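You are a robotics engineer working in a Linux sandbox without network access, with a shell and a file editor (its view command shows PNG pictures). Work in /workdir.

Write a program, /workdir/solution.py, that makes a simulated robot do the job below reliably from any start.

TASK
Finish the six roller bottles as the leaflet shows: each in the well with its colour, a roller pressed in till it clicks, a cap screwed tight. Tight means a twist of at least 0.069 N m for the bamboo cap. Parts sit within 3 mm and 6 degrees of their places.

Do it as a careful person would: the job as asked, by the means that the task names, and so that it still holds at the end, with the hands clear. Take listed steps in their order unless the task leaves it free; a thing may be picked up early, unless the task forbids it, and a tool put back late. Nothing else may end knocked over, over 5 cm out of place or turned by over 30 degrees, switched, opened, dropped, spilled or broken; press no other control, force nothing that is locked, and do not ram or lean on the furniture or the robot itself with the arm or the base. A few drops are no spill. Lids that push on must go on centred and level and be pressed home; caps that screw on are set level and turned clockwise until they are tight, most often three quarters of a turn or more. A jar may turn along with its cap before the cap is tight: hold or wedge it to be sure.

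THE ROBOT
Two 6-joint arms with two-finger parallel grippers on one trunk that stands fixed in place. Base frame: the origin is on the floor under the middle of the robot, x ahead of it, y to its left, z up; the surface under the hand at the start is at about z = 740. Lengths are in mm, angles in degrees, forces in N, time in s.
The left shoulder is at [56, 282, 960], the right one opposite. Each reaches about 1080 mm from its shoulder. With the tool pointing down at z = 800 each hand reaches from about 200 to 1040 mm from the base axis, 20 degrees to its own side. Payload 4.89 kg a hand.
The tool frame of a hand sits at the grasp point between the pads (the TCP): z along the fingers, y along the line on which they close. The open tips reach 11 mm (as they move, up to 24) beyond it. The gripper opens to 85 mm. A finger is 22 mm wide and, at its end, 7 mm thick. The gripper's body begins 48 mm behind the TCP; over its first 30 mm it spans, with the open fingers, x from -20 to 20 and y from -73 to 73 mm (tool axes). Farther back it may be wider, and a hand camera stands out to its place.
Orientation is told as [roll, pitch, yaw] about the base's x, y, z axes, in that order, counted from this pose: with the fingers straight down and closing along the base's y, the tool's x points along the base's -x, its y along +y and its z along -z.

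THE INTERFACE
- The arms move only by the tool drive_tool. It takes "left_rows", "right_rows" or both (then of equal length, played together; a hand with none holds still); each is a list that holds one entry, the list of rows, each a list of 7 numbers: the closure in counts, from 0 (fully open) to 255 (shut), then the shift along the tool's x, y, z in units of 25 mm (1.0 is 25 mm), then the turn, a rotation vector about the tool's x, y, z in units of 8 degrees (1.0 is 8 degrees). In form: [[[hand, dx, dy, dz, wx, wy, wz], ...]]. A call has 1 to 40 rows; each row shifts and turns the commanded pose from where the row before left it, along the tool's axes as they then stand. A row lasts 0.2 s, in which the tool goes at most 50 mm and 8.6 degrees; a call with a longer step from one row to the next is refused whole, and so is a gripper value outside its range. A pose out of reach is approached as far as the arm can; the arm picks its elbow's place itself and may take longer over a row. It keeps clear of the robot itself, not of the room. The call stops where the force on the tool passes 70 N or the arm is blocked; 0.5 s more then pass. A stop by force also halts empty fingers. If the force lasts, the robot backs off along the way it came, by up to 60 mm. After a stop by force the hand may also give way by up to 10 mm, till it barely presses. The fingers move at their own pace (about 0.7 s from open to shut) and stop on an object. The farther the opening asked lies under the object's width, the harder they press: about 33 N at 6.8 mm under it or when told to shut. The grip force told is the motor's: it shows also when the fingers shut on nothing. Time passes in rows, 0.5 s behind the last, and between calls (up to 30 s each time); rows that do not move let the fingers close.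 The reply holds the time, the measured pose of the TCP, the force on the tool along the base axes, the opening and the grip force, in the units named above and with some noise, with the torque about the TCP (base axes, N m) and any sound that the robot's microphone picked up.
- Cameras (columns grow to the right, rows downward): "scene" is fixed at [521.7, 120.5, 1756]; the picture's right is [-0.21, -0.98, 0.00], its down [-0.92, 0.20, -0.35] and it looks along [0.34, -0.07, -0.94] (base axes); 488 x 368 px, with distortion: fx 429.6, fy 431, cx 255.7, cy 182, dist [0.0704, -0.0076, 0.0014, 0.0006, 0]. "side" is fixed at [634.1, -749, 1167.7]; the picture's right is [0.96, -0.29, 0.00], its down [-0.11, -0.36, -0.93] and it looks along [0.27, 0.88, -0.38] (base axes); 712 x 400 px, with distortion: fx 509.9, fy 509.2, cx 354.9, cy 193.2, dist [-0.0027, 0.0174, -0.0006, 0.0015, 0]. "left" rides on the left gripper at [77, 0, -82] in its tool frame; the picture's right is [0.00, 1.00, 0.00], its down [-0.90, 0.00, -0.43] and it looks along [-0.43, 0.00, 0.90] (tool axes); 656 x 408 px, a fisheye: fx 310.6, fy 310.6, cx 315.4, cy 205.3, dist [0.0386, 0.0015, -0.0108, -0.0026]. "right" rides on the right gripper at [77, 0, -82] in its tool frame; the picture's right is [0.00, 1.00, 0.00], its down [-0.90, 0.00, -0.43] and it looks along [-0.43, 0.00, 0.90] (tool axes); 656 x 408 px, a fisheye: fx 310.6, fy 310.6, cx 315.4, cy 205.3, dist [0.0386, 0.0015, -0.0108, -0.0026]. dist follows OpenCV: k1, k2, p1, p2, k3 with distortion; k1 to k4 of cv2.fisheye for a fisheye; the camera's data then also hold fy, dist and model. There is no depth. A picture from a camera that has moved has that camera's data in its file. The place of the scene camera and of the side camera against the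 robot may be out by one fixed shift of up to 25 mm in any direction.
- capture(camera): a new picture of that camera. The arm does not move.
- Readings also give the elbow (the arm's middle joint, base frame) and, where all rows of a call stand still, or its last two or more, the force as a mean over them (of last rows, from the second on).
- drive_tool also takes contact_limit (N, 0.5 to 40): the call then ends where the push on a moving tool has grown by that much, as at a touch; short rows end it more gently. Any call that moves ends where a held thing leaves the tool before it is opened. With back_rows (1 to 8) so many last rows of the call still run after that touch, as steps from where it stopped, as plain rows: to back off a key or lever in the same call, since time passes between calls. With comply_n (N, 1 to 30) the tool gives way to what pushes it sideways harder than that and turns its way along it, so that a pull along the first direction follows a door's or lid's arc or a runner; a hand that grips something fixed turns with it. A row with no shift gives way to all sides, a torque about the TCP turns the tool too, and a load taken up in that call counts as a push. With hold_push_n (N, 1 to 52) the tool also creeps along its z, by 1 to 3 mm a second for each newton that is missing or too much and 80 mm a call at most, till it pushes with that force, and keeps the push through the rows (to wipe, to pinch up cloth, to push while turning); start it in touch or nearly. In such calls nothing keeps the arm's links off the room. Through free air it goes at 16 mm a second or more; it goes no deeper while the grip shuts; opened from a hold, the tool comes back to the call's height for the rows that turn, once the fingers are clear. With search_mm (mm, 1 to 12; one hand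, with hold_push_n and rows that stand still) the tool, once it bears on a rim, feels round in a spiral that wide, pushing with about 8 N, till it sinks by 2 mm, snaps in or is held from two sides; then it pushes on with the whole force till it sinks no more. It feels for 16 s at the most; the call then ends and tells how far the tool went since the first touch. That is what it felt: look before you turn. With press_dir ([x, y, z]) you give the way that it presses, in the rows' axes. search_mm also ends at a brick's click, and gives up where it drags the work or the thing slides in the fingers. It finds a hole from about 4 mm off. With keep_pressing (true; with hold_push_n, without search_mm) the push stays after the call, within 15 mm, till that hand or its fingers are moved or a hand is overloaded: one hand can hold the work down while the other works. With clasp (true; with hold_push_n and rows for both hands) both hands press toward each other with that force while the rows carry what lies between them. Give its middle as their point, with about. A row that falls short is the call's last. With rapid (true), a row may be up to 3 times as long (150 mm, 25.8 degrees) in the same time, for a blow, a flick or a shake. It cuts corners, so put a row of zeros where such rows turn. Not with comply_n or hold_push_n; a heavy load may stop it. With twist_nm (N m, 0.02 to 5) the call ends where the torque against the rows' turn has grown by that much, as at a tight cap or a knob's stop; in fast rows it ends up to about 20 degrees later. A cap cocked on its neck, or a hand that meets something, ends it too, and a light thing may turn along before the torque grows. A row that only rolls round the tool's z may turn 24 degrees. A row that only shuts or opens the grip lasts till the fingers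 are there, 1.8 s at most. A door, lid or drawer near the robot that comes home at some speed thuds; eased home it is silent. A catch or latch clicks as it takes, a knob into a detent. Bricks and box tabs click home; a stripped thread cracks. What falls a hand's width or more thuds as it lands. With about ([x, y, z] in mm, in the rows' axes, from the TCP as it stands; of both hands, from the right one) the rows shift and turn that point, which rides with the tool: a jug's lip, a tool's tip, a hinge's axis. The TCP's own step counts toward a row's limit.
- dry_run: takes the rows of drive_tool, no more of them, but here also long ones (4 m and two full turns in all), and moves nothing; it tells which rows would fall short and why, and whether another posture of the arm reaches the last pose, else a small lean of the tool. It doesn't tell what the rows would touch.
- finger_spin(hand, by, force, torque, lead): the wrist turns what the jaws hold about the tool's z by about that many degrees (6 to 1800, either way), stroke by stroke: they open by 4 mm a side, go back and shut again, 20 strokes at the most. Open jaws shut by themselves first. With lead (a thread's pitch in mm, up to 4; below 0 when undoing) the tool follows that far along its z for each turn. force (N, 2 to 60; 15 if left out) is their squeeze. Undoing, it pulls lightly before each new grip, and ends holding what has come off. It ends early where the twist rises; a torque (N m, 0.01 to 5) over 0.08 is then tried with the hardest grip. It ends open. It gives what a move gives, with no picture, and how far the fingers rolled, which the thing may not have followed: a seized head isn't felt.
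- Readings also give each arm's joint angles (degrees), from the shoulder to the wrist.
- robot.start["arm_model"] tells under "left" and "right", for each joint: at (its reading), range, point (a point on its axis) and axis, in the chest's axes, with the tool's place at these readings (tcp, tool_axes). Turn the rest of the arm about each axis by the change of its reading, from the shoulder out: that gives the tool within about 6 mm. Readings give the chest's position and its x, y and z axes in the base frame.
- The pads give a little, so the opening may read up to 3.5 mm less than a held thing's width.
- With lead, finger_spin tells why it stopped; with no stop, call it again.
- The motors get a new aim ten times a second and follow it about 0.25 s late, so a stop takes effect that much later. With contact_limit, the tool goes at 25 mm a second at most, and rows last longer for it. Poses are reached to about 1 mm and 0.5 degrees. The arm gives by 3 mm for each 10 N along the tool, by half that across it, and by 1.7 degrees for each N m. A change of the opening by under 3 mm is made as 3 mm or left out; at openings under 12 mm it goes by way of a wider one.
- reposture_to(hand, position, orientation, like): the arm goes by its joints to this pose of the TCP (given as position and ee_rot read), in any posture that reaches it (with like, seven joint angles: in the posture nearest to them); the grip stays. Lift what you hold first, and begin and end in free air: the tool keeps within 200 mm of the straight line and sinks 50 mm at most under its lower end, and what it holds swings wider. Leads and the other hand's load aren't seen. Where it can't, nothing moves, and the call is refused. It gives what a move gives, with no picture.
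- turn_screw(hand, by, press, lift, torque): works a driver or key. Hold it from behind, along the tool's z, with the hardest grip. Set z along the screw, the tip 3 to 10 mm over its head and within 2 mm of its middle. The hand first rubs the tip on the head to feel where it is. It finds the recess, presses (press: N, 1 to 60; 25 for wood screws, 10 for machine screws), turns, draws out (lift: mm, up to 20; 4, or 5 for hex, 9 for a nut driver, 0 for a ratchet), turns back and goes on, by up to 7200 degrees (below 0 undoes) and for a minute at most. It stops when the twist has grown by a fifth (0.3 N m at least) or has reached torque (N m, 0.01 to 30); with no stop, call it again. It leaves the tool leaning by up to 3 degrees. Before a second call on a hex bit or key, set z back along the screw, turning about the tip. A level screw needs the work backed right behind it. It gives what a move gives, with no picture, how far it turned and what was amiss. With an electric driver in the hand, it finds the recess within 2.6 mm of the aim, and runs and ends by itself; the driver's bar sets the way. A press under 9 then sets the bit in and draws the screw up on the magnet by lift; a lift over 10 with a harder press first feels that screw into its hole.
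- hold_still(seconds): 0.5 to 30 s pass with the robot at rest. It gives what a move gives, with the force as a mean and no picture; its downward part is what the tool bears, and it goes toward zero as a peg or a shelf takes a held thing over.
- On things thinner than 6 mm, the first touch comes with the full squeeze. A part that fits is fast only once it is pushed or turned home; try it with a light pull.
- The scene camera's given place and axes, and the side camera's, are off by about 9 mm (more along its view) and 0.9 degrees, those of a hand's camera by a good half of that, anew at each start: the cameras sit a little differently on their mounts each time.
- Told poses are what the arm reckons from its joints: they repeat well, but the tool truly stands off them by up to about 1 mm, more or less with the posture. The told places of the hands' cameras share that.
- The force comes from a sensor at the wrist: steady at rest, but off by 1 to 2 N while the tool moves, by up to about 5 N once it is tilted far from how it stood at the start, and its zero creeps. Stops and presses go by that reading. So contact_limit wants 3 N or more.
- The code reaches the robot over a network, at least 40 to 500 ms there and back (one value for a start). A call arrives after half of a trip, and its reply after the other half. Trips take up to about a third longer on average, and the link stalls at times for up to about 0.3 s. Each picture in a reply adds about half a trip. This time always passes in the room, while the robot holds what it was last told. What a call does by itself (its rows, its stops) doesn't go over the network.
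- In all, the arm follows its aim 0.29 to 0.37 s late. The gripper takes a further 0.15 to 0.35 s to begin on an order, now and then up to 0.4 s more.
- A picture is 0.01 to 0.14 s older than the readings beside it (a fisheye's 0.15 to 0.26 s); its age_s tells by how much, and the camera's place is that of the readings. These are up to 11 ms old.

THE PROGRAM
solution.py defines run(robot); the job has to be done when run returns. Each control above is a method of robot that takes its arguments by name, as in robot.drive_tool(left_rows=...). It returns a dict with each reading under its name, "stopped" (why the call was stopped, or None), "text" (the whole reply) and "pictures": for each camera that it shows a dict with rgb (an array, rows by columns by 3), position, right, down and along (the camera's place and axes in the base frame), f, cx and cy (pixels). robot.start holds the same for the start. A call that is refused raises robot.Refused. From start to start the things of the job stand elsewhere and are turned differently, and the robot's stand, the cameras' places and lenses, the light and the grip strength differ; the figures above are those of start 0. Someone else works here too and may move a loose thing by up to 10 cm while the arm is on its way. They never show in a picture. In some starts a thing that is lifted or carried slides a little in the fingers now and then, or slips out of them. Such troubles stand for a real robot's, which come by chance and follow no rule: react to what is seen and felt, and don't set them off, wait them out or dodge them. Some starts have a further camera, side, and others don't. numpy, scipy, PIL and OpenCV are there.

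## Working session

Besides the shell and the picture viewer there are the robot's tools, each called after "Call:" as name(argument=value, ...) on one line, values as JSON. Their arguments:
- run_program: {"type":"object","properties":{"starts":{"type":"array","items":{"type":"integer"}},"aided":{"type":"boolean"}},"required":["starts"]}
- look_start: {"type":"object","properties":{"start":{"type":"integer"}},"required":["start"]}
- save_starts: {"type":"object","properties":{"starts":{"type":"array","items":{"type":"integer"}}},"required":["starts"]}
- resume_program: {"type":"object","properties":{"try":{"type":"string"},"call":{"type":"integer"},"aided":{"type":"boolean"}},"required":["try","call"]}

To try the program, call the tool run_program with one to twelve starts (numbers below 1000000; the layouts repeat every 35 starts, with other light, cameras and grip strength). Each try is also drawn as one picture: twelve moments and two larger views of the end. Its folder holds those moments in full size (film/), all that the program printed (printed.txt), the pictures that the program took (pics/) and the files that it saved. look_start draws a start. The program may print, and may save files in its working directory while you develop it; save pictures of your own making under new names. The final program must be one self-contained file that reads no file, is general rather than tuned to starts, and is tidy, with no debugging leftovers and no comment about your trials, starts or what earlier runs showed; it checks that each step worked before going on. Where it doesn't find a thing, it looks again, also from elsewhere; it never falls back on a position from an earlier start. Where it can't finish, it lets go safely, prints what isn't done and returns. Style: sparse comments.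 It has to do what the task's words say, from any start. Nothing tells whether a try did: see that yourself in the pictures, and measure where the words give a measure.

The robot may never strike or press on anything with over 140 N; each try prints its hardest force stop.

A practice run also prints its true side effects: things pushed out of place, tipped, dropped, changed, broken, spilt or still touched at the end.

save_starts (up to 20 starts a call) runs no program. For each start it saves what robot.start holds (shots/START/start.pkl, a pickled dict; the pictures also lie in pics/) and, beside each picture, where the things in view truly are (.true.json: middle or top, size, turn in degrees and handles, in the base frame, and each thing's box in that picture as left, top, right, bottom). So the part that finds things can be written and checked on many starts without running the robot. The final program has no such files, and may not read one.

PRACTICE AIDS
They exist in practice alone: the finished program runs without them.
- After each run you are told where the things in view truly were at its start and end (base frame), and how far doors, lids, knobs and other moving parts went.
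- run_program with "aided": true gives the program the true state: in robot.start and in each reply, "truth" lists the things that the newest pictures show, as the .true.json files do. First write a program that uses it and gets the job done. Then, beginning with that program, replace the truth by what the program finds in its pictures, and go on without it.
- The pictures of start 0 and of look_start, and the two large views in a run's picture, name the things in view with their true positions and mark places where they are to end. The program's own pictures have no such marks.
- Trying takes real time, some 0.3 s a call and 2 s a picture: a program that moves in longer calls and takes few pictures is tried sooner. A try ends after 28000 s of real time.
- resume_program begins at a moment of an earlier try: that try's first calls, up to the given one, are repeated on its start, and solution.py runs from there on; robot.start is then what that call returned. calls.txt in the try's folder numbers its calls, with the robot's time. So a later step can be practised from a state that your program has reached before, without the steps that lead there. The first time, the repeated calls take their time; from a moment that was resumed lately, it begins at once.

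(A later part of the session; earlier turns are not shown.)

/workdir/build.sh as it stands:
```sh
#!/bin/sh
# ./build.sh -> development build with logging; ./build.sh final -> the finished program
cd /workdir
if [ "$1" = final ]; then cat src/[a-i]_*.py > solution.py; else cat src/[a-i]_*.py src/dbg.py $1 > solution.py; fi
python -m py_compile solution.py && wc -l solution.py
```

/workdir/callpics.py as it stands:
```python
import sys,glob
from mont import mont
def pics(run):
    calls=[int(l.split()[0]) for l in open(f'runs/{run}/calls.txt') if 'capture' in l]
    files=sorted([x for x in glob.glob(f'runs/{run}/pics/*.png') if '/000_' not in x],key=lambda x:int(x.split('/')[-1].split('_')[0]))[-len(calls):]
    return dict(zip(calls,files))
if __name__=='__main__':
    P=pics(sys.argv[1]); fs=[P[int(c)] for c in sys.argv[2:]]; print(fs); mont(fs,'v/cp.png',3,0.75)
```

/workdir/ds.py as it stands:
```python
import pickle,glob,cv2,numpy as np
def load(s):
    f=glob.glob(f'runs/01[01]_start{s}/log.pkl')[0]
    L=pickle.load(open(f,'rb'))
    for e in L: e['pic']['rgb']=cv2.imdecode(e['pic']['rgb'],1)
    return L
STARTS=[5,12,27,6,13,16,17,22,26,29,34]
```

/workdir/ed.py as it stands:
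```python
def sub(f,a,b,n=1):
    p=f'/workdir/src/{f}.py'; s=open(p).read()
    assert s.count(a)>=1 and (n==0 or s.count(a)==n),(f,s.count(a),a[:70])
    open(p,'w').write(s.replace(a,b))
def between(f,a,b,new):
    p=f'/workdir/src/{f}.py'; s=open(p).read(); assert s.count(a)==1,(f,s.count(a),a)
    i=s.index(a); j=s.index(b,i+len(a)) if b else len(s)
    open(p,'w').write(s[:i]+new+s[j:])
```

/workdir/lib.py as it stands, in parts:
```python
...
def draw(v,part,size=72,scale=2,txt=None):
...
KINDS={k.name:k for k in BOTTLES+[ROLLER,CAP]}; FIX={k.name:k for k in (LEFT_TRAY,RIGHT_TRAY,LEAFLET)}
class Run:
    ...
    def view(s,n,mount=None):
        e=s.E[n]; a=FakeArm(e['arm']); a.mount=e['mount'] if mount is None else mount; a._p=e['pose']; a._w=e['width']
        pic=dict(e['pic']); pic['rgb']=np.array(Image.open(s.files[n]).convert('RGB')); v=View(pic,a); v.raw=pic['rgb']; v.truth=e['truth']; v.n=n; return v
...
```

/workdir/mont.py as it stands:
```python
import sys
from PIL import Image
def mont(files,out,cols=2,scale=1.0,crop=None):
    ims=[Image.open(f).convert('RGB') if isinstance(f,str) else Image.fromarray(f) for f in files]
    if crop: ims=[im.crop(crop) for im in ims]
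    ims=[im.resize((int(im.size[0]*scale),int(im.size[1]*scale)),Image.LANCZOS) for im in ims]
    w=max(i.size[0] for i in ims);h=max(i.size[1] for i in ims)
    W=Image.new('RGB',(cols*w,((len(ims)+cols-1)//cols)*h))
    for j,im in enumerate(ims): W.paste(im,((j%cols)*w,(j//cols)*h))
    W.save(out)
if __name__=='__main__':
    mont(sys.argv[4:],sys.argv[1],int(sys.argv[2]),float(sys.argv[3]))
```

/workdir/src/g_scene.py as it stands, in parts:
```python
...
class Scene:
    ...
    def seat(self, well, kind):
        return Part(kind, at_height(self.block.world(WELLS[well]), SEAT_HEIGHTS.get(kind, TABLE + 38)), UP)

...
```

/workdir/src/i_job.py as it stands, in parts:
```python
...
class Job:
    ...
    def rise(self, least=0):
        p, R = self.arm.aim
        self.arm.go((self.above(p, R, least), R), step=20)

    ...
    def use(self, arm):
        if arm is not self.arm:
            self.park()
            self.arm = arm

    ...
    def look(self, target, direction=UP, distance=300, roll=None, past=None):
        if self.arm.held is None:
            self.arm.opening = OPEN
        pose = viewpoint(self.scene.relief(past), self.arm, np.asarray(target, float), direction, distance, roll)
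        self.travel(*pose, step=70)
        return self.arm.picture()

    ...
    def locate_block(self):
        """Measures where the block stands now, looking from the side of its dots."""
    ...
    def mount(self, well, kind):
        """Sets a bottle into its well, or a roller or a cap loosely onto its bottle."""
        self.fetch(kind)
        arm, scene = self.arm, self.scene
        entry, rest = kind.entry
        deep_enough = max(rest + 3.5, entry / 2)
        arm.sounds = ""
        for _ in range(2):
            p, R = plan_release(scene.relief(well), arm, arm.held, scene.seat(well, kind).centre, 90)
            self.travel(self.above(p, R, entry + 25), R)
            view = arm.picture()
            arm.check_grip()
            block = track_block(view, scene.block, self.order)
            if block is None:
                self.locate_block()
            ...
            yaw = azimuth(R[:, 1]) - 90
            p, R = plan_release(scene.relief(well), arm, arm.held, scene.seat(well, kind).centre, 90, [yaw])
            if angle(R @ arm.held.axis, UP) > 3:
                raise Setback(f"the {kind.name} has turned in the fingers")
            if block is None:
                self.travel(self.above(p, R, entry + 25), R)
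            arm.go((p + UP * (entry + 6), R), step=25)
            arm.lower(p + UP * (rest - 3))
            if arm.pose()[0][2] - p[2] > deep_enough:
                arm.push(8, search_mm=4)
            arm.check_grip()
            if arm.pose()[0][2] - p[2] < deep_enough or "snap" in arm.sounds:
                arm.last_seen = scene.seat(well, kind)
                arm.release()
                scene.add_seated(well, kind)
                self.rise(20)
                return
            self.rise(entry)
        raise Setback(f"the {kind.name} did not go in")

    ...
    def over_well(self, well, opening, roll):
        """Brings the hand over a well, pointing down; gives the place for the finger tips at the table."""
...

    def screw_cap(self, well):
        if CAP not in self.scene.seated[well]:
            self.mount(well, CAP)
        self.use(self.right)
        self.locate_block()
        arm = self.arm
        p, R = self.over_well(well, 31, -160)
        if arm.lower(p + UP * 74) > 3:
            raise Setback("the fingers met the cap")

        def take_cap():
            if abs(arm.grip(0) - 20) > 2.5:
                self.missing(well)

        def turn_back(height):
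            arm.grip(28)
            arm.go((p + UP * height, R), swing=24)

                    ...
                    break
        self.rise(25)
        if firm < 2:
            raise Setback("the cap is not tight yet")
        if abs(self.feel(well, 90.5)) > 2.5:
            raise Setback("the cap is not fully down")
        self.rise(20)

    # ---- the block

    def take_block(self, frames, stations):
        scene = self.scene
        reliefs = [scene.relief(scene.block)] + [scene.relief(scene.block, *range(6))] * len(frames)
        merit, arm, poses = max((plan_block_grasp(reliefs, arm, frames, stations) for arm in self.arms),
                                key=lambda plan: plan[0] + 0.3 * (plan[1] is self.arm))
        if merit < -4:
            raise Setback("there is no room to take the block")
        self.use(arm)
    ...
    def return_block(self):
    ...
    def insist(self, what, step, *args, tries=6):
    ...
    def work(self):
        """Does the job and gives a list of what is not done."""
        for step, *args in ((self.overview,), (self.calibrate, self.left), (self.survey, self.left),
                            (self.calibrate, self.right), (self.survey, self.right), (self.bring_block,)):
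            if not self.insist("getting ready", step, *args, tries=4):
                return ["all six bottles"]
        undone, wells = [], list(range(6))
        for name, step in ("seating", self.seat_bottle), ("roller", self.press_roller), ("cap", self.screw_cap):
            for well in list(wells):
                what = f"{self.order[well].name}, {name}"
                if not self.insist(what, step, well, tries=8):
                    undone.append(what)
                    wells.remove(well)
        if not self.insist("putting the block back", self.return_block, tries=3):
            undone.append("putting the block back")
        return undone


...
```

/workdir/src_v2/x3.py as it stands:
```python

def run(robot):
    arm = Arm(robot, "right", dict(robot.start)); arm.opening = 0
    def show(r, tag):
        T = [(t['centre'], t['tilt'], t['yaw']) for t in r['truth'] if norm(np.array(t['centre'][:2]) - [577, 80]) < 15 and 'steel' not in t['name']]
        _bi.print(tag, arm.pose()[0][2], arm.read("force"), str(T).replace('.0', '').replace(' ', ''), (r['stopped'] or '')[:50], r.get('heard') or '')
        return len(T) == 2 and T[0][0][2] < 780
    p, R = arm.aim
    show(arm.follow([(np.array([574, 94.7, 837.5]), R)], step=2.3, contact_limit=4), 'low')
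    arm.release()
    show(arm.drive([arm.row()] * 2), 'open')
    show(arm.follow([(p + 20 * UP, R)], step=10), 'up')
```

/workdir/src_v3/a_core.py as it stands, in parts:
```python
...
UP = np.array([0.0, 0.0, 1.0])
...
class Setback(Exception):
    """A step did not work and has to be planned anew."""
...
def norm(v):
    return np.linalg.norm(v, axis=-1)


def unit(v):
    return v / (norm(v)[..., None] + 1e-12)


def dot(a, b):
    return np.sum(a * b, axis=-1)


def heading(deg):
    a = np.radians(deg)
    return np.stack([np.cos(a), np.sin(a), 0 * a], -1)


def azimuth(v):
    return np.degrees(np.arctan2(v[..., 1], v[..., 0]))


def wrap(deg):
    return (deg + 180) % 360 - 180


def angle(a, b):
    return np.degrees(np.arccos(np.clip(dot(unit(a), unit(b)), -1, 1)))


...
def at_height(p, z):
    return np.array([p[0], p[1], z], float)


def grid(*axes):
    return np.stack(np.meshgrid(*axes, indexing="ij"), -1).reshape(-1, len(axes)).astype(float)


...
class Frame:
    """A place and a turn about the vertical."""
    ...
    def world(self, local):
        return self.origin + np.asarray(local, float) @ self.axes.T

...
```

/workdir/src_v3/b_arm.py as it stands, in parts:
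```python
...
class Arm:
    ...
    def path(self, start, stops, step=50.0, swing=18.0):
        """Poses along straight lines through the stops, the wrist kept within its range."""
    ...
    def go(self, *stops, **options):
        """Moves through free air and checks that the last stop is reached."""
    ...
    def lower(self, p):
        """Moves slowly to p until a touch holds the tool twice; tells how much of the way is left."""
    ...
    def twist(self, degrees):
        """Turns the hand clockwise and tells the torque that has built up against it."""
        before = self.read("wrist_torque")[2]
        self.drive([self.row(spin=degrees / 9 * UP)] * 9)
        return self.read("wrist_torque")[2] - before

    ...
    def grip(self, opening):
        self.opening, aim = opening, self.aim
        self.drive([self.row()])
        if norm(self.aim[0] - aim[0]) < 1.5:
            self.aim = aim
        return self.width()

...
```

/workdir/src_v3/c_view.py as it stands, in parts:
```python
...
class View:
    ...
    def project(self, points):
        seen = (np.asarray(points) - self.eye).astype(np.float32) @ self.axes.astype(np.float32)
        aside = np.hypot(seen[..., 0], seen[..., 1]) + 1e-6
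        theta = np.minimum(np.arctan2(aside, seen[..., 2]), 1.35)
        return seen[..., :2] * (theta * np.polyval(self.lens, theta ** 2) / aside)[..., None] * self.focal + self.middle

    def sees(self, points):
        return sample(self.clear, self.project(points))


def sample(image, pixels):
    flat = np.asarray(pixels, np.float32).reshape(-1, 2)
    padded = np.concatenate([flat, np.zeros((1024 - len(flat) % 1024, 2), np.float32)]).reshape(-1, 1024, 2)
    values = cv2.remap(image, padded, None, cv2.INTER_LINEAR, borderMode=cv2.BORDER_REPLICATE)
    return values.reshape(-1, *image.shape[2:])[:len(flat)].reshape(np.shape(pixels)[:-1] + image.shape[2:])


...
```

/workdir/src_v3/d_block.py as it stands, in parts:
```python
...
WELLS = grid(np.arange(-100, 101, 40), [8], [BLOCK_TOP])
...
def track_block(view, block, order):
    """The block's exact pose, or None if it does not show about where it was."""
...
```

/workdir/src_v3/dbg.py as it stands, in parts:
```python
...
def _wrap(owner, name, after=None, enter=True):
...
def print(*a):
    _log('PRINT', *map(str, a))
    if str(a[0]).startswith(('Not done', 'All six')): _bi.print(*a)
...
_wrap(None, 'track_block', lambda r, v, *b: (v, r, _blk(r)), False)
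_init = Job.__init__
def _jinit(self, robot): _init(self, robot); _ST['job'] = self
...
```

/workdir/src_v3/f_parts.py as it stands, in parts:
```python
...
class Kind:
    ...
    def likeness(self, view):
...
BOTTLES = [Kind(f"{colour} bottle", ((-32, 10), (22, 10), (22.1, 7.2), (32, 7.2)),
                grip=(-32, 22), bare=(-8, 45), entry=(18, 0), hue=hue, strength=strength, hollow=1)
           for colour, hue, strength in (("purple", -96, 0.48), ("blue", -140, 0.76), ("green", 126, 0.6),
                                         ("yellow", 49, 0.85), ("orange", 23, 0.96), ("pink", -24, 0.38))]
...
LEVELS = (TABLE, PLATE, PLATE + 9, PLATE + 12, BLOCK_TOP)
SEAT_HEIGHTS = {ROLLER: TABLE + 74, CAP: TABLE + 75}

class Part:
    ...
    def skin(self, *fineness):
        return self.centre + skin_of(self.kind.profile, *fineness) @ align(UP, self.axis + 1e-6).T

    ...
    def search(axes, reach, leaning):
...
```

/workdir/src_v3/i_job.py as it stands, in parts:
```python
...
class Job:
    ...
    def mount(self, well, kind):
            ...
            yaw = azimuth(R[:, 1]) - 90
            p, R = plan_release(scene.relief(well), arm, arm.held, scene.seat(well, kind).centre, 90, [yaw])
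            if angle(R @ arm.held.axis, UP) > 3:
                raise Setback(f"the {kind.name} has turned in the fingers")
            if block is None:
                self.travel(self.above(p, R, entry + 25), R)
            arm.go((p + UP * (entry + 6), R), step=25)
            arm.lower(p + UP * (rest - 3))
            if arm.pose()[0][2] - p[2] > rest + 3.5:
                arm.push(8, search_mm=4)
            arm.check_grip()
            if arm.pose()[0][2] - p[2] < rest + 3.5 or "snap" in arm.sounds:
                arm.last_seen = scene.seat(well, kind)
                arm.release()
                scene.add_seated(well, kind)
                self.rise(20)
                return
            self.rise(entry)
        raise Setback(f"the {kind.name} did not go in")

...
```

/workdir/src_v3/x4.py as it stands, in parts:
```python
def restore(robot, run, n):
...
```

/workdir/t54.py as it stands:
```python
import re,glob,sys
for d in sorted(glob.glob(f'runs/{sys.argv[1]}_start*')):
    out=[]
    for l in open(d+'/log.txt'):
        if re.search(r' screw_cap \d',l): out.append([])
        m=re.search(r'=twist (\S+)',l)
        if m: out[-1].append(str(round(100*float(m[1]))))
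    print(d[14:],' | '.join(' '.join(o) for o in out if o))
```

```bash
cd /workdir && cat > e13.py <<'E'
from ed import *
sub('i_job',"""        entry, rest = kind.entry
""","""        entry, rest = kind.entry
        deep_enough = max(rest + 3.5, entry / 2)
""")
sub('i_job',"""p[2] > rest + 3.5:""","""p[2] > deep_enough:""")
sub('i_job',"""p[2] < rest + 3.5 or""","""p[2] < deep_enough or""")
E
python e13.py; python t54.py 027 | tail -22 | cut -c1-220; python - <<'E'
from callpics import pics
from mont import mont
P=pics('026_start105'); c=sorted(P)
import json,numpy as np
best=sorted(c,key=lambda k:-(lambda j:(np.array(j['along'])@((d:=np.array([1060,120,850])-j['position'])/np.linalg.norm(d)))-np.linalg.norm(d)/2000)(json.load(open(P[k][:-3]+'json'))))[:2]
mont([P[k] for k in best],'v/a.png',2,1.3)
E
```

```text
115 7 15 21 | 24 21 | 13 22 | 14 14 | 15 23 | 14 16
141 23 10 | 27 20 | 15 12 | 18 22 | 15 26 | 24 9 24
151 18 13 | 10 12 29 | 13 17 | 17 19 | 16 21 | 11 20
153 29 12 | 25 12 | 13 15 | 29 22 | 18 30 | 20 27
154 12 23 | 14 19 | 23 8 25 | 15 21 | 18 9 25 | 16 25
155 18 12 | 27 28 | 14 22 | 27 25 | 26 10 33 | 29 29
157 22 22 | 14 17 | 29 17 | 16 21 | 11 19 | 28 8 23
162 8 13 19 | 24 23 | 20 28 | 22 25 | 25 21 | 10 14
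167 11 12 | 30 14 | 19 9 26 | 10 23 5 18 | 21 3 23 | 21 8 26
```

View /workdir/v/a.png

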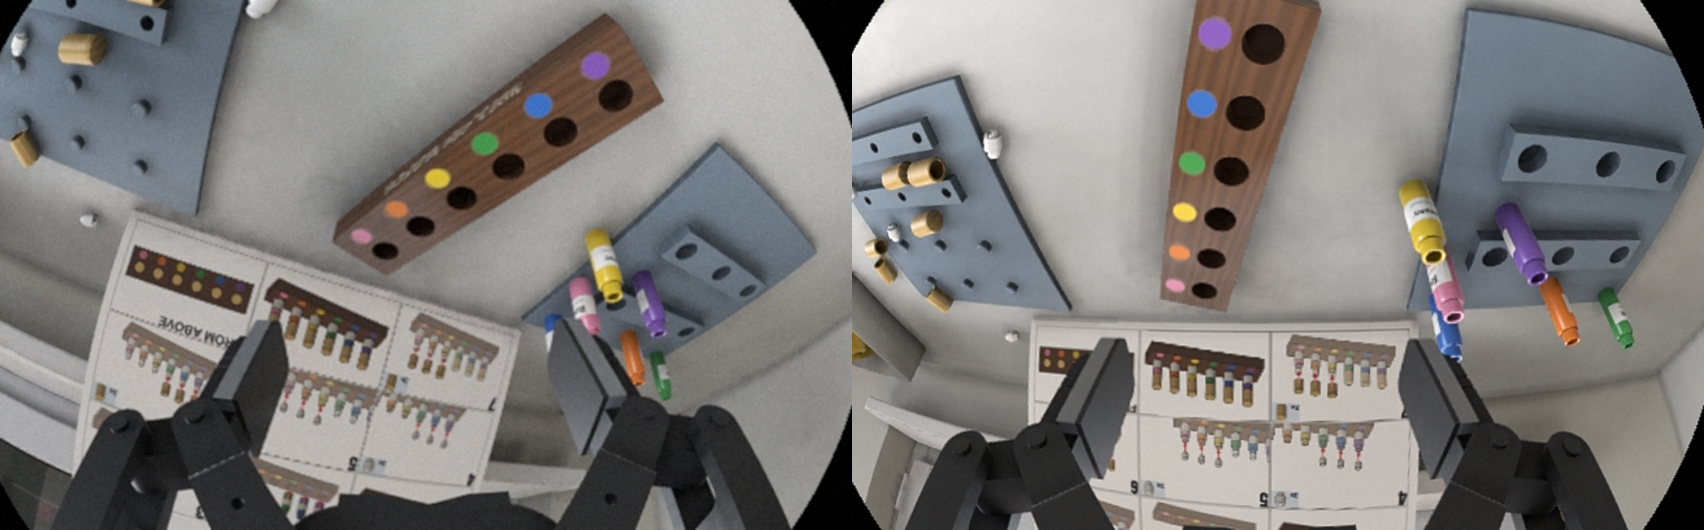

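```bash
cd /workdir && ls shots/0 shots/0/pics; python - <<'E'
import json,glob
f=glob.glob('/workdir/shots/0/pics/*scene*.true.json')[0]
T=json.load(open(f)); print(type(T)); T=T if isinstance(T,list) else [(k,v) for k,v in T.items()]
print(str(T)[:900])
E
python - <<'E'
from PIL import Image
import glob,json,numpy as np
best=[]
for f in glob.glob('/workdir/runs/02[467]_*/pics/*.json'):
    j=json.load(open(f))
    if j.get('model')!='fisheye': continue
    p=np.array(j['position']); a=np.array(j['along'])
    if a[0]>0.45 and 830<p[0] and 0<p[1]<200 and abs(a[1])<.3: best.append((p[0]+200*a[0]-p[2],f))
best.sort(reverse=True); print(best[:3])
import sys; sys.path.insert(0,'/workdir')
from mont import mont
mont([f[:-4]+'png' for _,f in best[:2]],'/workdir/v/a.png',2,1.3)
E
```

```text
shots/0:
pics
start.pkl

shots/0/pics:
000_left.json
000_left.png
000_left.true.json
000_right.json
000_right.png
000_right.true.json
000_scene.json
000_scene.png
000_scene.true.json
000_side.json
000_side.png
000_side.true.json
<class 'dict'>
[('time_s', 0.0), ('things', [{'name': 'bottle block', 'centre': [855.0, 126.0, 752.0], 'size': [248.0, 58.0, 24.0], 'yaw': -19.0, 'tilt': 0, 'foot_top_z': [740.0, 764.0], 'box': [198, 154, 237, 255]}, {'name': 'purple roller bottle', 'centre': [885.0, 331.0, 780.0], 'size': [20.0, 20.0, 64.0], 'yaw': 93.0, 'tilt': 0, 'foot_top_z': [748.0, 812.0], 'box': [124, 198, 138, 212]}, {'name': 'blue roller bottle', 'centre': [983.0, 301.0, 780.0], 'size': [20.0, 20.0, 64.0], 'yaw': 77.0, 'tilt': 0, 'foot_top_z': [748.0, 812.0], 'box': [132, 157, 146, 173]}, {'name': 'green roller bottle', 'centre': [987.0, 493.0, 780.0], 'size': [20.0, 20.0, 64.0], 'yaw': -130.0, 'tilt': 0, 'foot_top_z': [748.0, 812.0], 'box': [50, 171, 68, 187]}, {'name': 'yellow roller bottle',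 'centre': [873.0, 258.0, 772.0], 'size': [20.0, 20.0, 64.0], 'yaw': -92.0, 'tilt': 0, 'foot_top_z': [740.0, 804.0], 'box': [158, 197, 
[]Traceback (most recent call last):
  File "<stdin>", line 12, in <module>
  File "/workdir/mont.py", line 7, in mont
    w=max(i.size[0] for i in ims);h=max(i.size[1] for i in ims)
ValueError: max() iterable argument is empty
```

View /workdir/v/a.png

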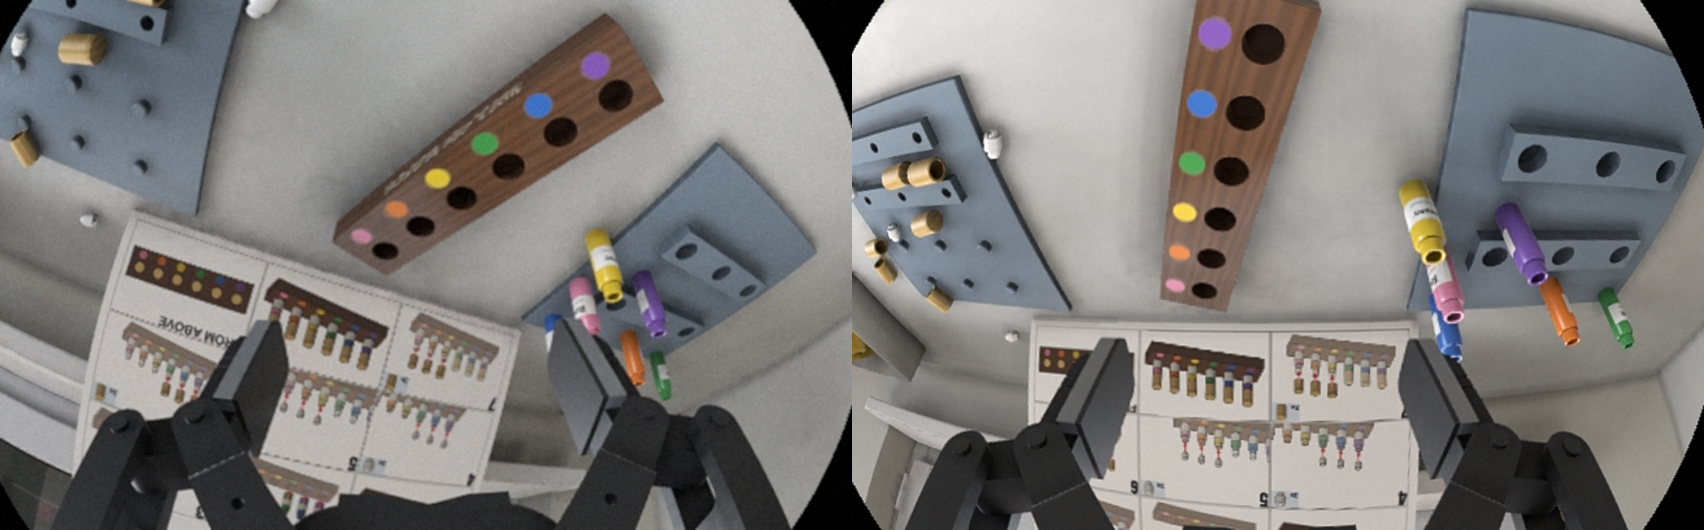

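```bash
cd /workdir; cat > t68.py <<'E'
from lib import *
import os
A=np.arange(-180,180,4.); Z=np.arange(764,802,2.)
tot=np.zeros((6,len(Z),len(A))); W=tot+1e-6
for d in sorted(glob.glob('runs/027_*')):
    r=Run(os.path.basename(d))
    for n in range(len(r.E)-30,len(r.E)):
        e=r.E[n]
        if e['held'] or e['width']<80: continue
        v=r.view(n); b=track_block(v,Frame(*e['block']),BOTTLES)
        if b is None or norm(v.eye-at_height(b.origin,764))>300: continue
        for w,K in enumerate(BOTTLES):
            t=[t for t in e['truth'] if t['name'].startswith(K.name.split()[0])]
            if not t: continue
            out=heading(A+t[0]['yaw']-90); P=at_height(b.world(WELLS[w]),0)+10*out+Z[:,None,None]*UP
            f=(dot(unit((v.eye-P)*[1,1,0]),out)>.5)*v.sees(P)*(angle(v.eye-P,UP)>28)
            tot[w]+=f*sample(K.likeness(v),v.project(P)); W[w]+=f
M=tot/W
for w in range(6): print(''.join(str(int(x*9.9)) for x in M[w,3:10].mean(0)))
print(A[[0,20,25,45,65,70]]); print(Z,M[:,:,35:55].mean((0,2)).round(2))
E
python t68.py
```

```text
899988899889999863000000000000000000000000000000000000000000000000000000258999988899999988
878999888888898753100000000000000000000000000000000000000000000000000001478999999999988888
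788788777777667542000000000000000000000000000000000000000000000000000000136789999876777777
998899999999998753000000000000000000000000000000000000000000000000000000247788698999999999
999999999999998763000000000000000000000000000000000000000000000000000000136899999999999999
999999999999999864200000000000000000000000000000000000000000000000000000136888999899999999
[-180. -100.  -80.    0.   80.  100.]
[764. 766. 768. 770. 772. 774. 776. 778. 780. 782. 784. 786. 788. 790. 792. 794. 796. 798. 800.] [0.34 0.18 0.03 0.   0.   0.   0.   0.   0.   0.   0.   0.1  0.48 0.82 0.9  0.91 0.89 0.73 0.48]
```

```bash
cd /workdir && cat >> src/f_parts.py <<'E'


def label_bearing(bottle, views):
    """The direction that a standing bottle's label faces."""
    out, offsets, evidence = heading(np.arange(360.0)), np.linspace(-14, 14, 113)[:, None], 0
    for view in views:
        like, toward = bottle.kind.likeness(view), unit((view.eye - bottle.centre) * [1, 1, 0])
        across = offsets * np.cross(UP, toward)
        shoulder = bottle.centre + 16 * UP + across + np.sqrt((100 - offsets ** 2).clip(0)) * toward
        coloured = sample(like, view.project(shoulder)).clip(0, 0.5)
        band = bottle.centre + coloured @ across / (coloured.sum() + 1) + 10 * out + grid([0], [0], [-7, -2, 3])[:, None]
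        weight = (out @ toward - 0.5).clip(0) ** 2 * view.sees(band).min(0) * (coloured.mean() > 0.25)
        evidence = evidence + weight * (0.4 - sample(like, view.project(band)).mean(0))
    return float(ndimage.uniform_filter1d(evidence, LABEL_ARC, mode="wrap").argmax())
E
python - <<'E'
from ed import *
sub('f_parts',"""SEAT_HEIGHTS = {""","""LABEL_ARC = 223
SEAT_HEIGHTS = {""")
E
cat > t69.py <<'E'
from lib import *
import os
E=[]
for d in sorted(glob.glob('runs/027_*')+glob.glob('runs/024_*')):
    r=Run(os.path.basename(d))
    for n in range(len(r.E)-30,len(r.E)):
        e=r.E[n]
        if e['held'] or e['width']<80: continue
        v=r.view(n); b=track_block(v,Frame(*e['block']),BOTTLES)
        if b is None or norm(v.eye-at_height(b.origin,764))>300: continue
        for w,K in enumerate(BOTTLES):
            t=[t for t in e['truth'] if t['name'].startswith(K.name.split()[0])]
            if not t: continue
            B=Part(K,at_height(b.world(WELLS[w]),778),UP); true=t[0]['yaw']-90; rel=wrap(azimuth(v.eye-B.centre)-true)
            if abs(abs(rel)-110)<45 and v.sees(B.skin(5,8)).min()>.5: E.append((w,rel,wrap(label_bearing(B,[v])-true),angle(v.eye-B.centre,UP)))
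E=np.array(E); print(len(E),np.percentile(np.abs(E[:,2]),[50,90,97,100]),E[:,3].mean())
for w in range(6):
    print(w,[(len(x),np.median(x),np.percentile(np.abs(x-np.median(x)),80).round(1)) for s in (1,-1) for x in [E[(E[:,0]==w)&(E[:,1]*s>0),2]]])
E
python t69.py
```

```text
403 [  3.   8.  30. 152.] 33.37140086634414
0 [(38, np.float64(1.5), np.float64(2.5)), (25, np.float64(-3.0), np.float64(3.2))]
1 [(34, np.float64(4.0), np.float64(4.0)), (47, np.float64(-3.0), np.float64(3.0))]
2 [(47, np.float64(3.0), np.float64(2.0)), (23, np.float64(-5.0), np.float64(4.6))]
3 [(16, np.float64(0.5), np.float64(6.5)), (46, np.float64(-2.0), np.float64(3.0))]
4 [(43, np.float64(-2.0), np.float64(5.0)), (42, np.float64(-6.0), np.float64(5.0))]
5 [(20, np.float64(-1.0), np.float64(3.0)), (22, np.float64(-1.0), np.float64(2.0))]
```

```bash
cd /workdir && cat > e14.py <<'E'
from ed import *
between('f_parts','def label_bearing(bottle, views):',None,'''def label_bearing(bottle, views):
    """The direction that a standing bottle's label faces."""
    out, offsets, evidence = heading(np.arange(360.0)), np.linspace(-13, 13, 105)[:, None], 0
    for view in views:
        like, toward = bottle.kind.likeness(view), unit((view.eye - bottle.centre) * [1, 1, 0])
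        across = offsets * np.cross(UP, toward)
        shoulder = bottle.centre + 16 * UP + across + np.sqrt((100 - offsets ** 2).clip(0)) * toward
        coloured = sample(like, view.project(shoulder)).clip(0, 0.5)
        middle = bottle.centre + coloured @ across / (coloured.sum() + 1)
        band = middle + 10 * out + grid([0], [0], [-7, -2, 3])[:, None]
        weight = (out @ toward - 0.5).clip(0) ** 2 * view.sees(band).min(0)
        evidence = evidence + weight * (0.4 - sample(like, view.project(band)).mean(0))
    return ndimage.uniform_filter1d(evidence, LABEL_ARC, mode="wrap").argmax()
''')
sub('i_job','''    def screw_cap(self, well):
''','''    def around_cap(self, well):
        p, R = self.over_well(well, 31, -160)
        if self.arm.lower(p + UP * 74) > 3:
            raise Setback("the fingers met the cap")
        return p, R

    def screw_cap(self, well):
''')
sub('i_job','''        p, R = self.over_well(well, 31, -160)
        if arm.lower(p + UP * 74) > 3:
            raise Setback("the fingers met the cap")
''','''        p, R = self.around_cap(well)
''')
sub('i_job','''    # ---- the block
''','''    def face_label(self, well):
        """Turns a finished bottle till its label faces its dot; clockwise only, which cannot loosen the cap."""
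        self.use(self.right)
        arm, scene = self.arm, self.scene
        for _ in range(4):
            self.locate_block()
            bottle = scene.seat(well, self.order[well])
            views = [self.look(bottle.centre, scene.block.axes @ [side, 0.75, 1], 170) for side in (-0.85, 0.85)]
            degrees = (label_bearing(bottle, views) - scene.block.yaw + 90) % 360
            if abs(wrap(degrees)) < 3:
                return
            p, R = self.around_cap(well)
            for stroke in np.diff(np.linspace(0, degrees, 2 + int(degrees > 200))):
                arm.go((p + UP * 74, R), swing=24)
                arm.grip(0)
                arm.twist(stroke)
                arm.grip(28)
            self.rise(25)
        raise Setback("the label does not face the front")

    # ---- the block
''')
sub('i_job','''        for name, step in ("seating", self.seat_bottle), ("roller", self.press_roller), ("cap", self.screw_cap):
''','''        for name, step in (("seating", self.seat_bottle), ("roller", self.press_roller),
                           ("cap", self.screw_cap), ("label", self.face_label)):
''')
sub('dbg',"""_init = Job.__init__""","""def _lab(b): return [round(wrap(t['yaw'] - 90)) for t in _ST['truth'] or [] if t['name'].startswith(b.kind.name.split()[0])]
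_wrap(None, 'label_bearing', lambda r, b, v: (b.kind, wrap(r), 'true', _lab(b), 'want', wrap(_ST['job'].scene.block.yaw - 90), v, [round(angle(x.eye - b.centre, UP)) for x in v]), False)
_init = Job.__init__""")
E
python e14.py; cat src/x4.py; tail -8 src/x3.py; grep -H " return_block" runs/027_start15[14]/log.txt
```

```text
def restore(robot, run, n):
    f = open(f'/workdir/runs/{run}/views.pkl', 'rb'); E = [_pk.load(f) for _ in range(n + 1)]; e = E[n]
    K = {k.name: k for k in BOTTLES + [ROLLER, CAP]}; X = {k.name: k for k in (LEFT_TRAY, RIGHT_TRAY, LEAFLET)}
    j = Job(_Robot(robot)); sc = j.scene
    j.note_fixtures({X[k]: Frame(*v) for k, v in e['fix'].items()}); sc.block = Frame(*e['block'])
    sc.seated = [[K[k] for k in w] for w in e['seated']]; sc.parts = [Part(K[p[0]], *p[1:]) for p in e['parts']]
    for a in j.arms: a.mount = [x['mount'] for x in E if x['arm'] == a.name][-1]
    j.arm = getattr(j, e['arm']); j.home = Frame(*E[24]['block'])
    if e['held']: j.arm.held = Part(K[e['held'][0]], *e['held'][1:]); j.arm.opening = 0
    return j
def tell(j, well, tag):
    j.arm.picture(); c = j.scene.block.world(WELLS[well])
    _bi.print(tag, str([(t['name'][:4], t['centre'], t['tilt']) for t in _ST['truth'] if norm(np.array(t['centre'][:2]) - c[:2]) < 18 and 'block' not in t['name']]).replace('.0', '').replace(' ', ''))
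            if j.arm.held is None or done: fetch(kind)
            if not done:
                h = j.arm.held; foot = h.centre - 10 * h.axis; h.axis = turn([0, tilt, 0]) @ h.axis; h.centre = foot + 10 * h.axis
                if abs(h.axis[0]) > 0.82: h.axis = turn([0, -2 * tilt, 0]) @ h.axis; h.centre = foot + 10 * h.axis
            done.append(1)
        j.fetch = wrong
        j.insist('m', j.mount, well, CAP, tries=2); tell(j, well, f'set {tilt} {len(done)}')
        ok = j.insist('s', j.screw_cap, well, tries=1); tell(j, well, f'screwed {ok}')
runs/027_start151/log.txt: 744 return_block
runs/027_start154/log.txt: 818 return_block
```

```bash
cd /workdir && cat src/x4.py > src/x5.py && cat >> src/x5.py <<'E'
def run(robot):
    f = open('/workdir/runs/027_start154/views.pkl', 'rb'); n = -1
    while _pk.load(f)['call'] <= 818: n += 1
    j = restore(robot, '027_start154', n); j.arm.opening = 0
    for w in range(6): _bi.print(j.insist('label', j.face_label, w, tries=1))
    j.return_block()
E
./build.sh src/x5.py
```

```text
1787 solution.py
```

Call:
resume_program(try="027_start154", call=818, aided=true)

```text
start 154: the program ran to its end; ended at 2277 s after 160 calls; force stops 0; side effects: none; picture: runs/028_start154/film.png
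truly, at the start (base frame, mm): bottle block middle [817.0, 86.0, 752.0], turned 179.0 degrees; purple roller bottle middle [937.0, 323.0, 780.0], turned 14.0 degrees; blue roller bottle middle [813.0, 288.0, 780.0], turned -105.0 degrees; green roller bottle middle [818.0, 411.0, 780.0], turned -108.0 degrees; yellow roller bottle middle [881.0, 232.0, 750.0], turned -1.0 degrees; orange roller bottle middle [956.0, 452.0, 772.0], turned -91.0 degrees; pink roller bottle middle [899.0, 411.0, 780.0], turned -133.0 degrees; steel roller middle [742.0, -139.0, 755.0], turned -21.0 degrees; bamboo cap middle [813.0, -194.0, 758.0], turned -16.0 degrees; steel roller middle [690.0, -167.0, 755.0], turned 87.0 degrees; bamboo cap middle [886.0, -64.0, 758.0], turned -37.0 degrees; steel roller middle [646.0, -226.0, 747.0], turned 124.0 degrees; bamboo cap middle [849.0, -280.0, 758.0], turned -98.0 degrees; steel roller middle [775.0, -70.0, 755.0], turned -32.0 degrees; bamboo cap middle [937.0, -134.0, 758.0], turned -144.0 degrees; steel roller middle [806.0, -309.0, 747.0], turned 180.0 degrees
truly, at the end (base frame, mm): bottle block middle [817.0, 87.0, 752.0], turned 179.0 degrees; purple roller bottle middle [917.0, 78.0, 778.0], turned 177.0 degrees; blue roller bottle middle [877.0, 79.0, 778.0], turned 179.0 degrees; green roller bottle middle [837.0, 79.0, 778.0], turned 179.0 degrees; yellow roller bottle middle [797.0, 81.0, 778.0], turned 177.0 degrees; orange roller bottle middle [757.0, 81.0, 778.0], turned -179.0 degrees; pink roller bottle middle [718.0, 82.0, 778.0], turned -180.0 degrees; steel roller middle [877.0, 79.0, 814.0], turned 172.0 degrees; bamboo cap middle [877.0, 79.0, 815.0], turned 131.0 degrees; steel roller middle [917.0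, 78.0, 814.0], turned 81.0 degrees; bamboo cap middle [797.0, 81.0, 815.0], turned -33.0 degrees; steel roller middle [757.0, 81.0, 814.0], turned -20.0 degrees; bamboo cap middle [837.0, 79.0, 815.0], turned -56.0 degrees; steel roller middle [837.0, 79.0, 814.0], turned -6.0 degrees; bamboo cap middle [757.0, 81.0, 815.0], turned -59.0 degrees; steel roller middle [797.0, 81.0, 814.0], turned -144.0 degrees
True
True
True
True
True
True
```

```bash
cd /workdir; grep "label_bearing\|STOP\|!!" runs/028_start154/log.txt | cut -c1-130; sed -n 3,14p runs/028_start154/drive.txt | cut -c1-170
```

```text
   6  =label_bearing purple bottle 158 true [156] want -3.71 [v1,v2] [48,50]
  19  =label_bearing purple bottle -3 true [-5] want -3.66 [v4,v5] [49,49]
  25  =label_bearing blue bottle -14 true [-13] want -3.84 [v7,v8] [49,49]
  42  =label_bearing blue bottle -1 true [-3] want -3.66 [v10,v11] [49,49]
  48  =label_bearing green bottle 173 true [-172] want -3.68 [v13,v14] [49,49]
  61  =label_bearing green bottle 20 true [12] want -3.60 [v16,v17] [49,49]
  74  =label_bearing green bottle -12 true [-12] want -3.75 [v19,v20] [48,50]
  91  =label_bearing green bottle -2 true [-3] want -3.58 [v22,v23] [49,49]
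  97  =label_bearing yellow bottle 125 true [123] want -3.70 [v25,v26] [50,49]
 110  =label_bearing yellow bottle -5 true [-6] want -3.74 [v28,v29] [48,49]
 116  =label_bearing orange bottle 45 true [47] want -3.69 [v31,v32] [48,49]
 129  =label_bearing orange bottle -2 true [-2] want -3.70 [v34,v35] [48,49]
 135  =label_bearing pink bottle 17 true [18] want -3.69 [v37,v38] [48,49]
 148  =label_bearing pink bottle -4 true [-3] want -3.64 [v40,v41] [48,51]
5 t1916.9 r n9 [('rapid', True)] [467.7,17.7,816.3] [42.9,33.0,-154.8] [0.7,2.1,1.3] [-0.18,0.21,-0.25] 85.1  
7 t1920.7 r n9 [('rapid', True)] [567.6,-42.5,882.1] [0.1,0.0,-175.6] [0.4,1.1,0.2] [-0.16,0.05,-0.01] 30.3  
8 t1925.5 r n18 [('contact_limit', 4)] [567.7,-42.6,836.3] [0.1,0.0,-175.5] [0.9,1.0,0.5] [-0.16,0.12,-0.01] 30.3  
9 t1927.2 r n3 [] [567.0,-41.9,836.5] [0.1,0.1,-175.5] [0.8,1.1,0.4] [-0.17,0.11,-0.01] 30.3  
10 t1929.1 r n1 [] [567.0,-41.9,836.5] [0.1,0.1,-175.5] [0.8,1.0,0.5] [-0.14,0.12,-0.02] 20.4  
11 t1932.1 r n9 [] [567.1,-42.0,836.5] [0.2,0.0,22.8] [0.6,1.1,0.6] [-0.18,0.06,-0.01] 20.4  
12 t1933.8 r n1 [] [567.2,-42.0,836.5] [0.2,0.0,22.7] [0.3,1.3,0.2] [-0.2,0.03,-0.01] 28.1  
13 t1935.8 r n4 [] [566.9,-42.1,876.5] [0.2,0.0,22.7] [0.8,0.9,0.3] [-0.14,0.1,-0.03] 28.5  
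14 t1938.6 r n7 [('rapid', True)] [692.6,38.1,866.5] [-5.4,39.2,-32.1] [0.4,0.2,-1.9] [-0.01,0.22,0.05] 84.7  
16 t1942.5 r n7 [('rapid', True)] [550.6,-135.7,850.2] [34.1,-3.7,-20.9] [1.3,2.4,0.3] [-0.28,0.12,-0.01] 84.7  
18 t1945.8 r n7 [('rapid', True)] [565.1,18.9,880.4] [-12.6,-30.1,-23.7] [0.7,1.4,0.7] [-0.17,0.16,-0.13] 84.7  
20 t1949.3 r n7 [('rapid', True)] [688.5,23.2,870.5] [-10.6,32.0,-57.1] [0.4,0.4,-1.3] [-0.02,0.13,0.03] 84.7  
```

```bash
cd /workdir && cat > t70.py <<'E'
from lib import *
r=Run('028_start154'); ims=[]; L=[]
for n in (13,14,16,17):
    v=r.view(n); B=r.scene(n).seat(2,BOTTLES[2]); ims.append(draw(v,B,140,2)); v.raw=np.dstack([(B.kind.likeness(v)*255).astype(np.uint8)]*3); L.append(draw(v,B,140,2))
mont(ims+L,'v/a.png',4)
E
python t70.py
```

```text
(no output)
```

View /workdir/v/a.png

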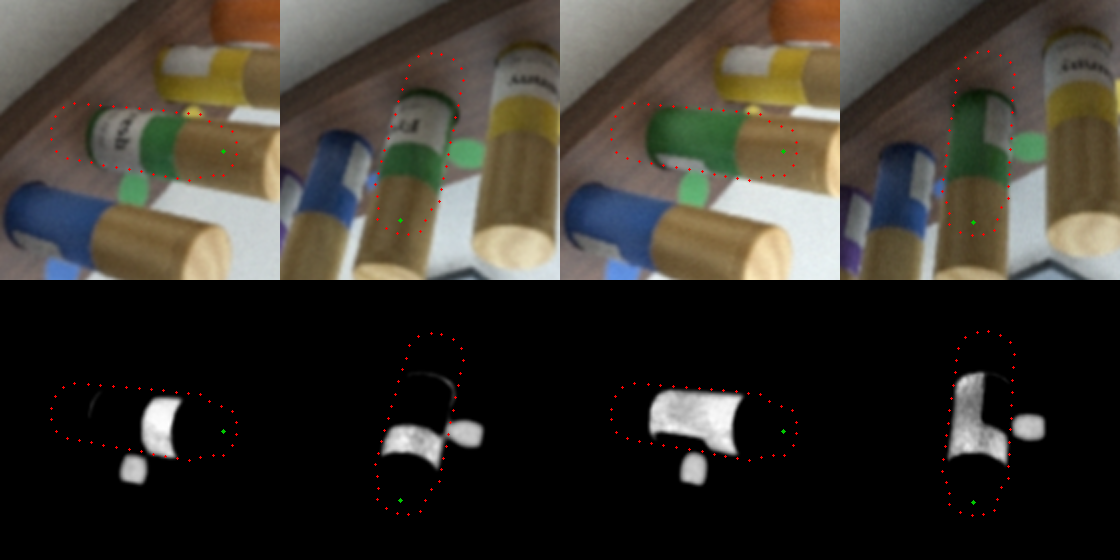

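```bash
cd /workdir && cat > e15.py <<'E'
from ed import *
between('f_parts','def label_bearing(bottle, views):',None,'''def label_bearing(bottle, views):
    """The direction that a standing bottle's label faces."""
    out, offsets, evidence = heading(np.arange(360.0)), np.linspace(-13, 13, 105)[:, None], 0
    for view in views:
        like, toward = bottle.kind.likeness(view).clip(0, 0.5), unit((view.eye - bottle.centre) * [1, 1, 0])
        across = offsets * np.cross(UP, toward)
        shoulder = bottle.centre + 16 * UP + across + np.sqrt((100 - offsets ** 2).clip(0)) * toward
        coloured = sample(like, view.project(shoulder))
        middle = bottle.centre + coloured @ across / (coloured.sum() + 1)
        band = middle + 10 * out + grid([0], [0], [-7, -2, 3])[:, None]
        weight = (out @ toward - 0.4).clip(0) * view.sees(band).min(0)
        evidence = evidence + weight * (0.25 - sample(like, view.project(band)).mean(0))
    on_label = ndimage.uniform_filter1d(evidence, LABEL_ARC, mode="wrap")
    return ndimage.gaussian_filter1d(on_label, 8, mode="wrap").argmax()
''')
E
python e15.py; cat > t71.py <<'E'
from lib import *
import re,os
out=[]
for d in sorted(glob.glob(f'runs/{sys.argv[1]}_*')):
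    r=Run(os.path.basename(d))
    for l in open(d+'/log.txt'):
        if m:=re.search(r'label_bearing (\w+ bottle) (\S+) true \[(.+?)\] want (\S+) \[v(\d+),v(\d+)\]',l):
            K=KINDS[m[1]]; B=r.scene(int(m[5])).seat(BOTTLES.index(K),K)
            out.append((round(wrap(int(m[3])-float(m[4]))),int(wrap(label_bearing(B,[r.view(int(m[5])),r.view(int(m[6]))])-int(m[3])))))
print(sorted(out))
E
python t71.py 028; python t69.py | head -1; ./build.sh
```

```text
[(-168, -10), (-9, 0), (-8, 1), (-2, 0), (-1, 2), (1, -1), (1, 1), (1, 2), (2, -1), (16, 4), (22, -1), (51, -3), (127, 1), (160, 3)]
403 [  3.   8.  15. 164.] 33.37140086634414
1768 solution.py
```

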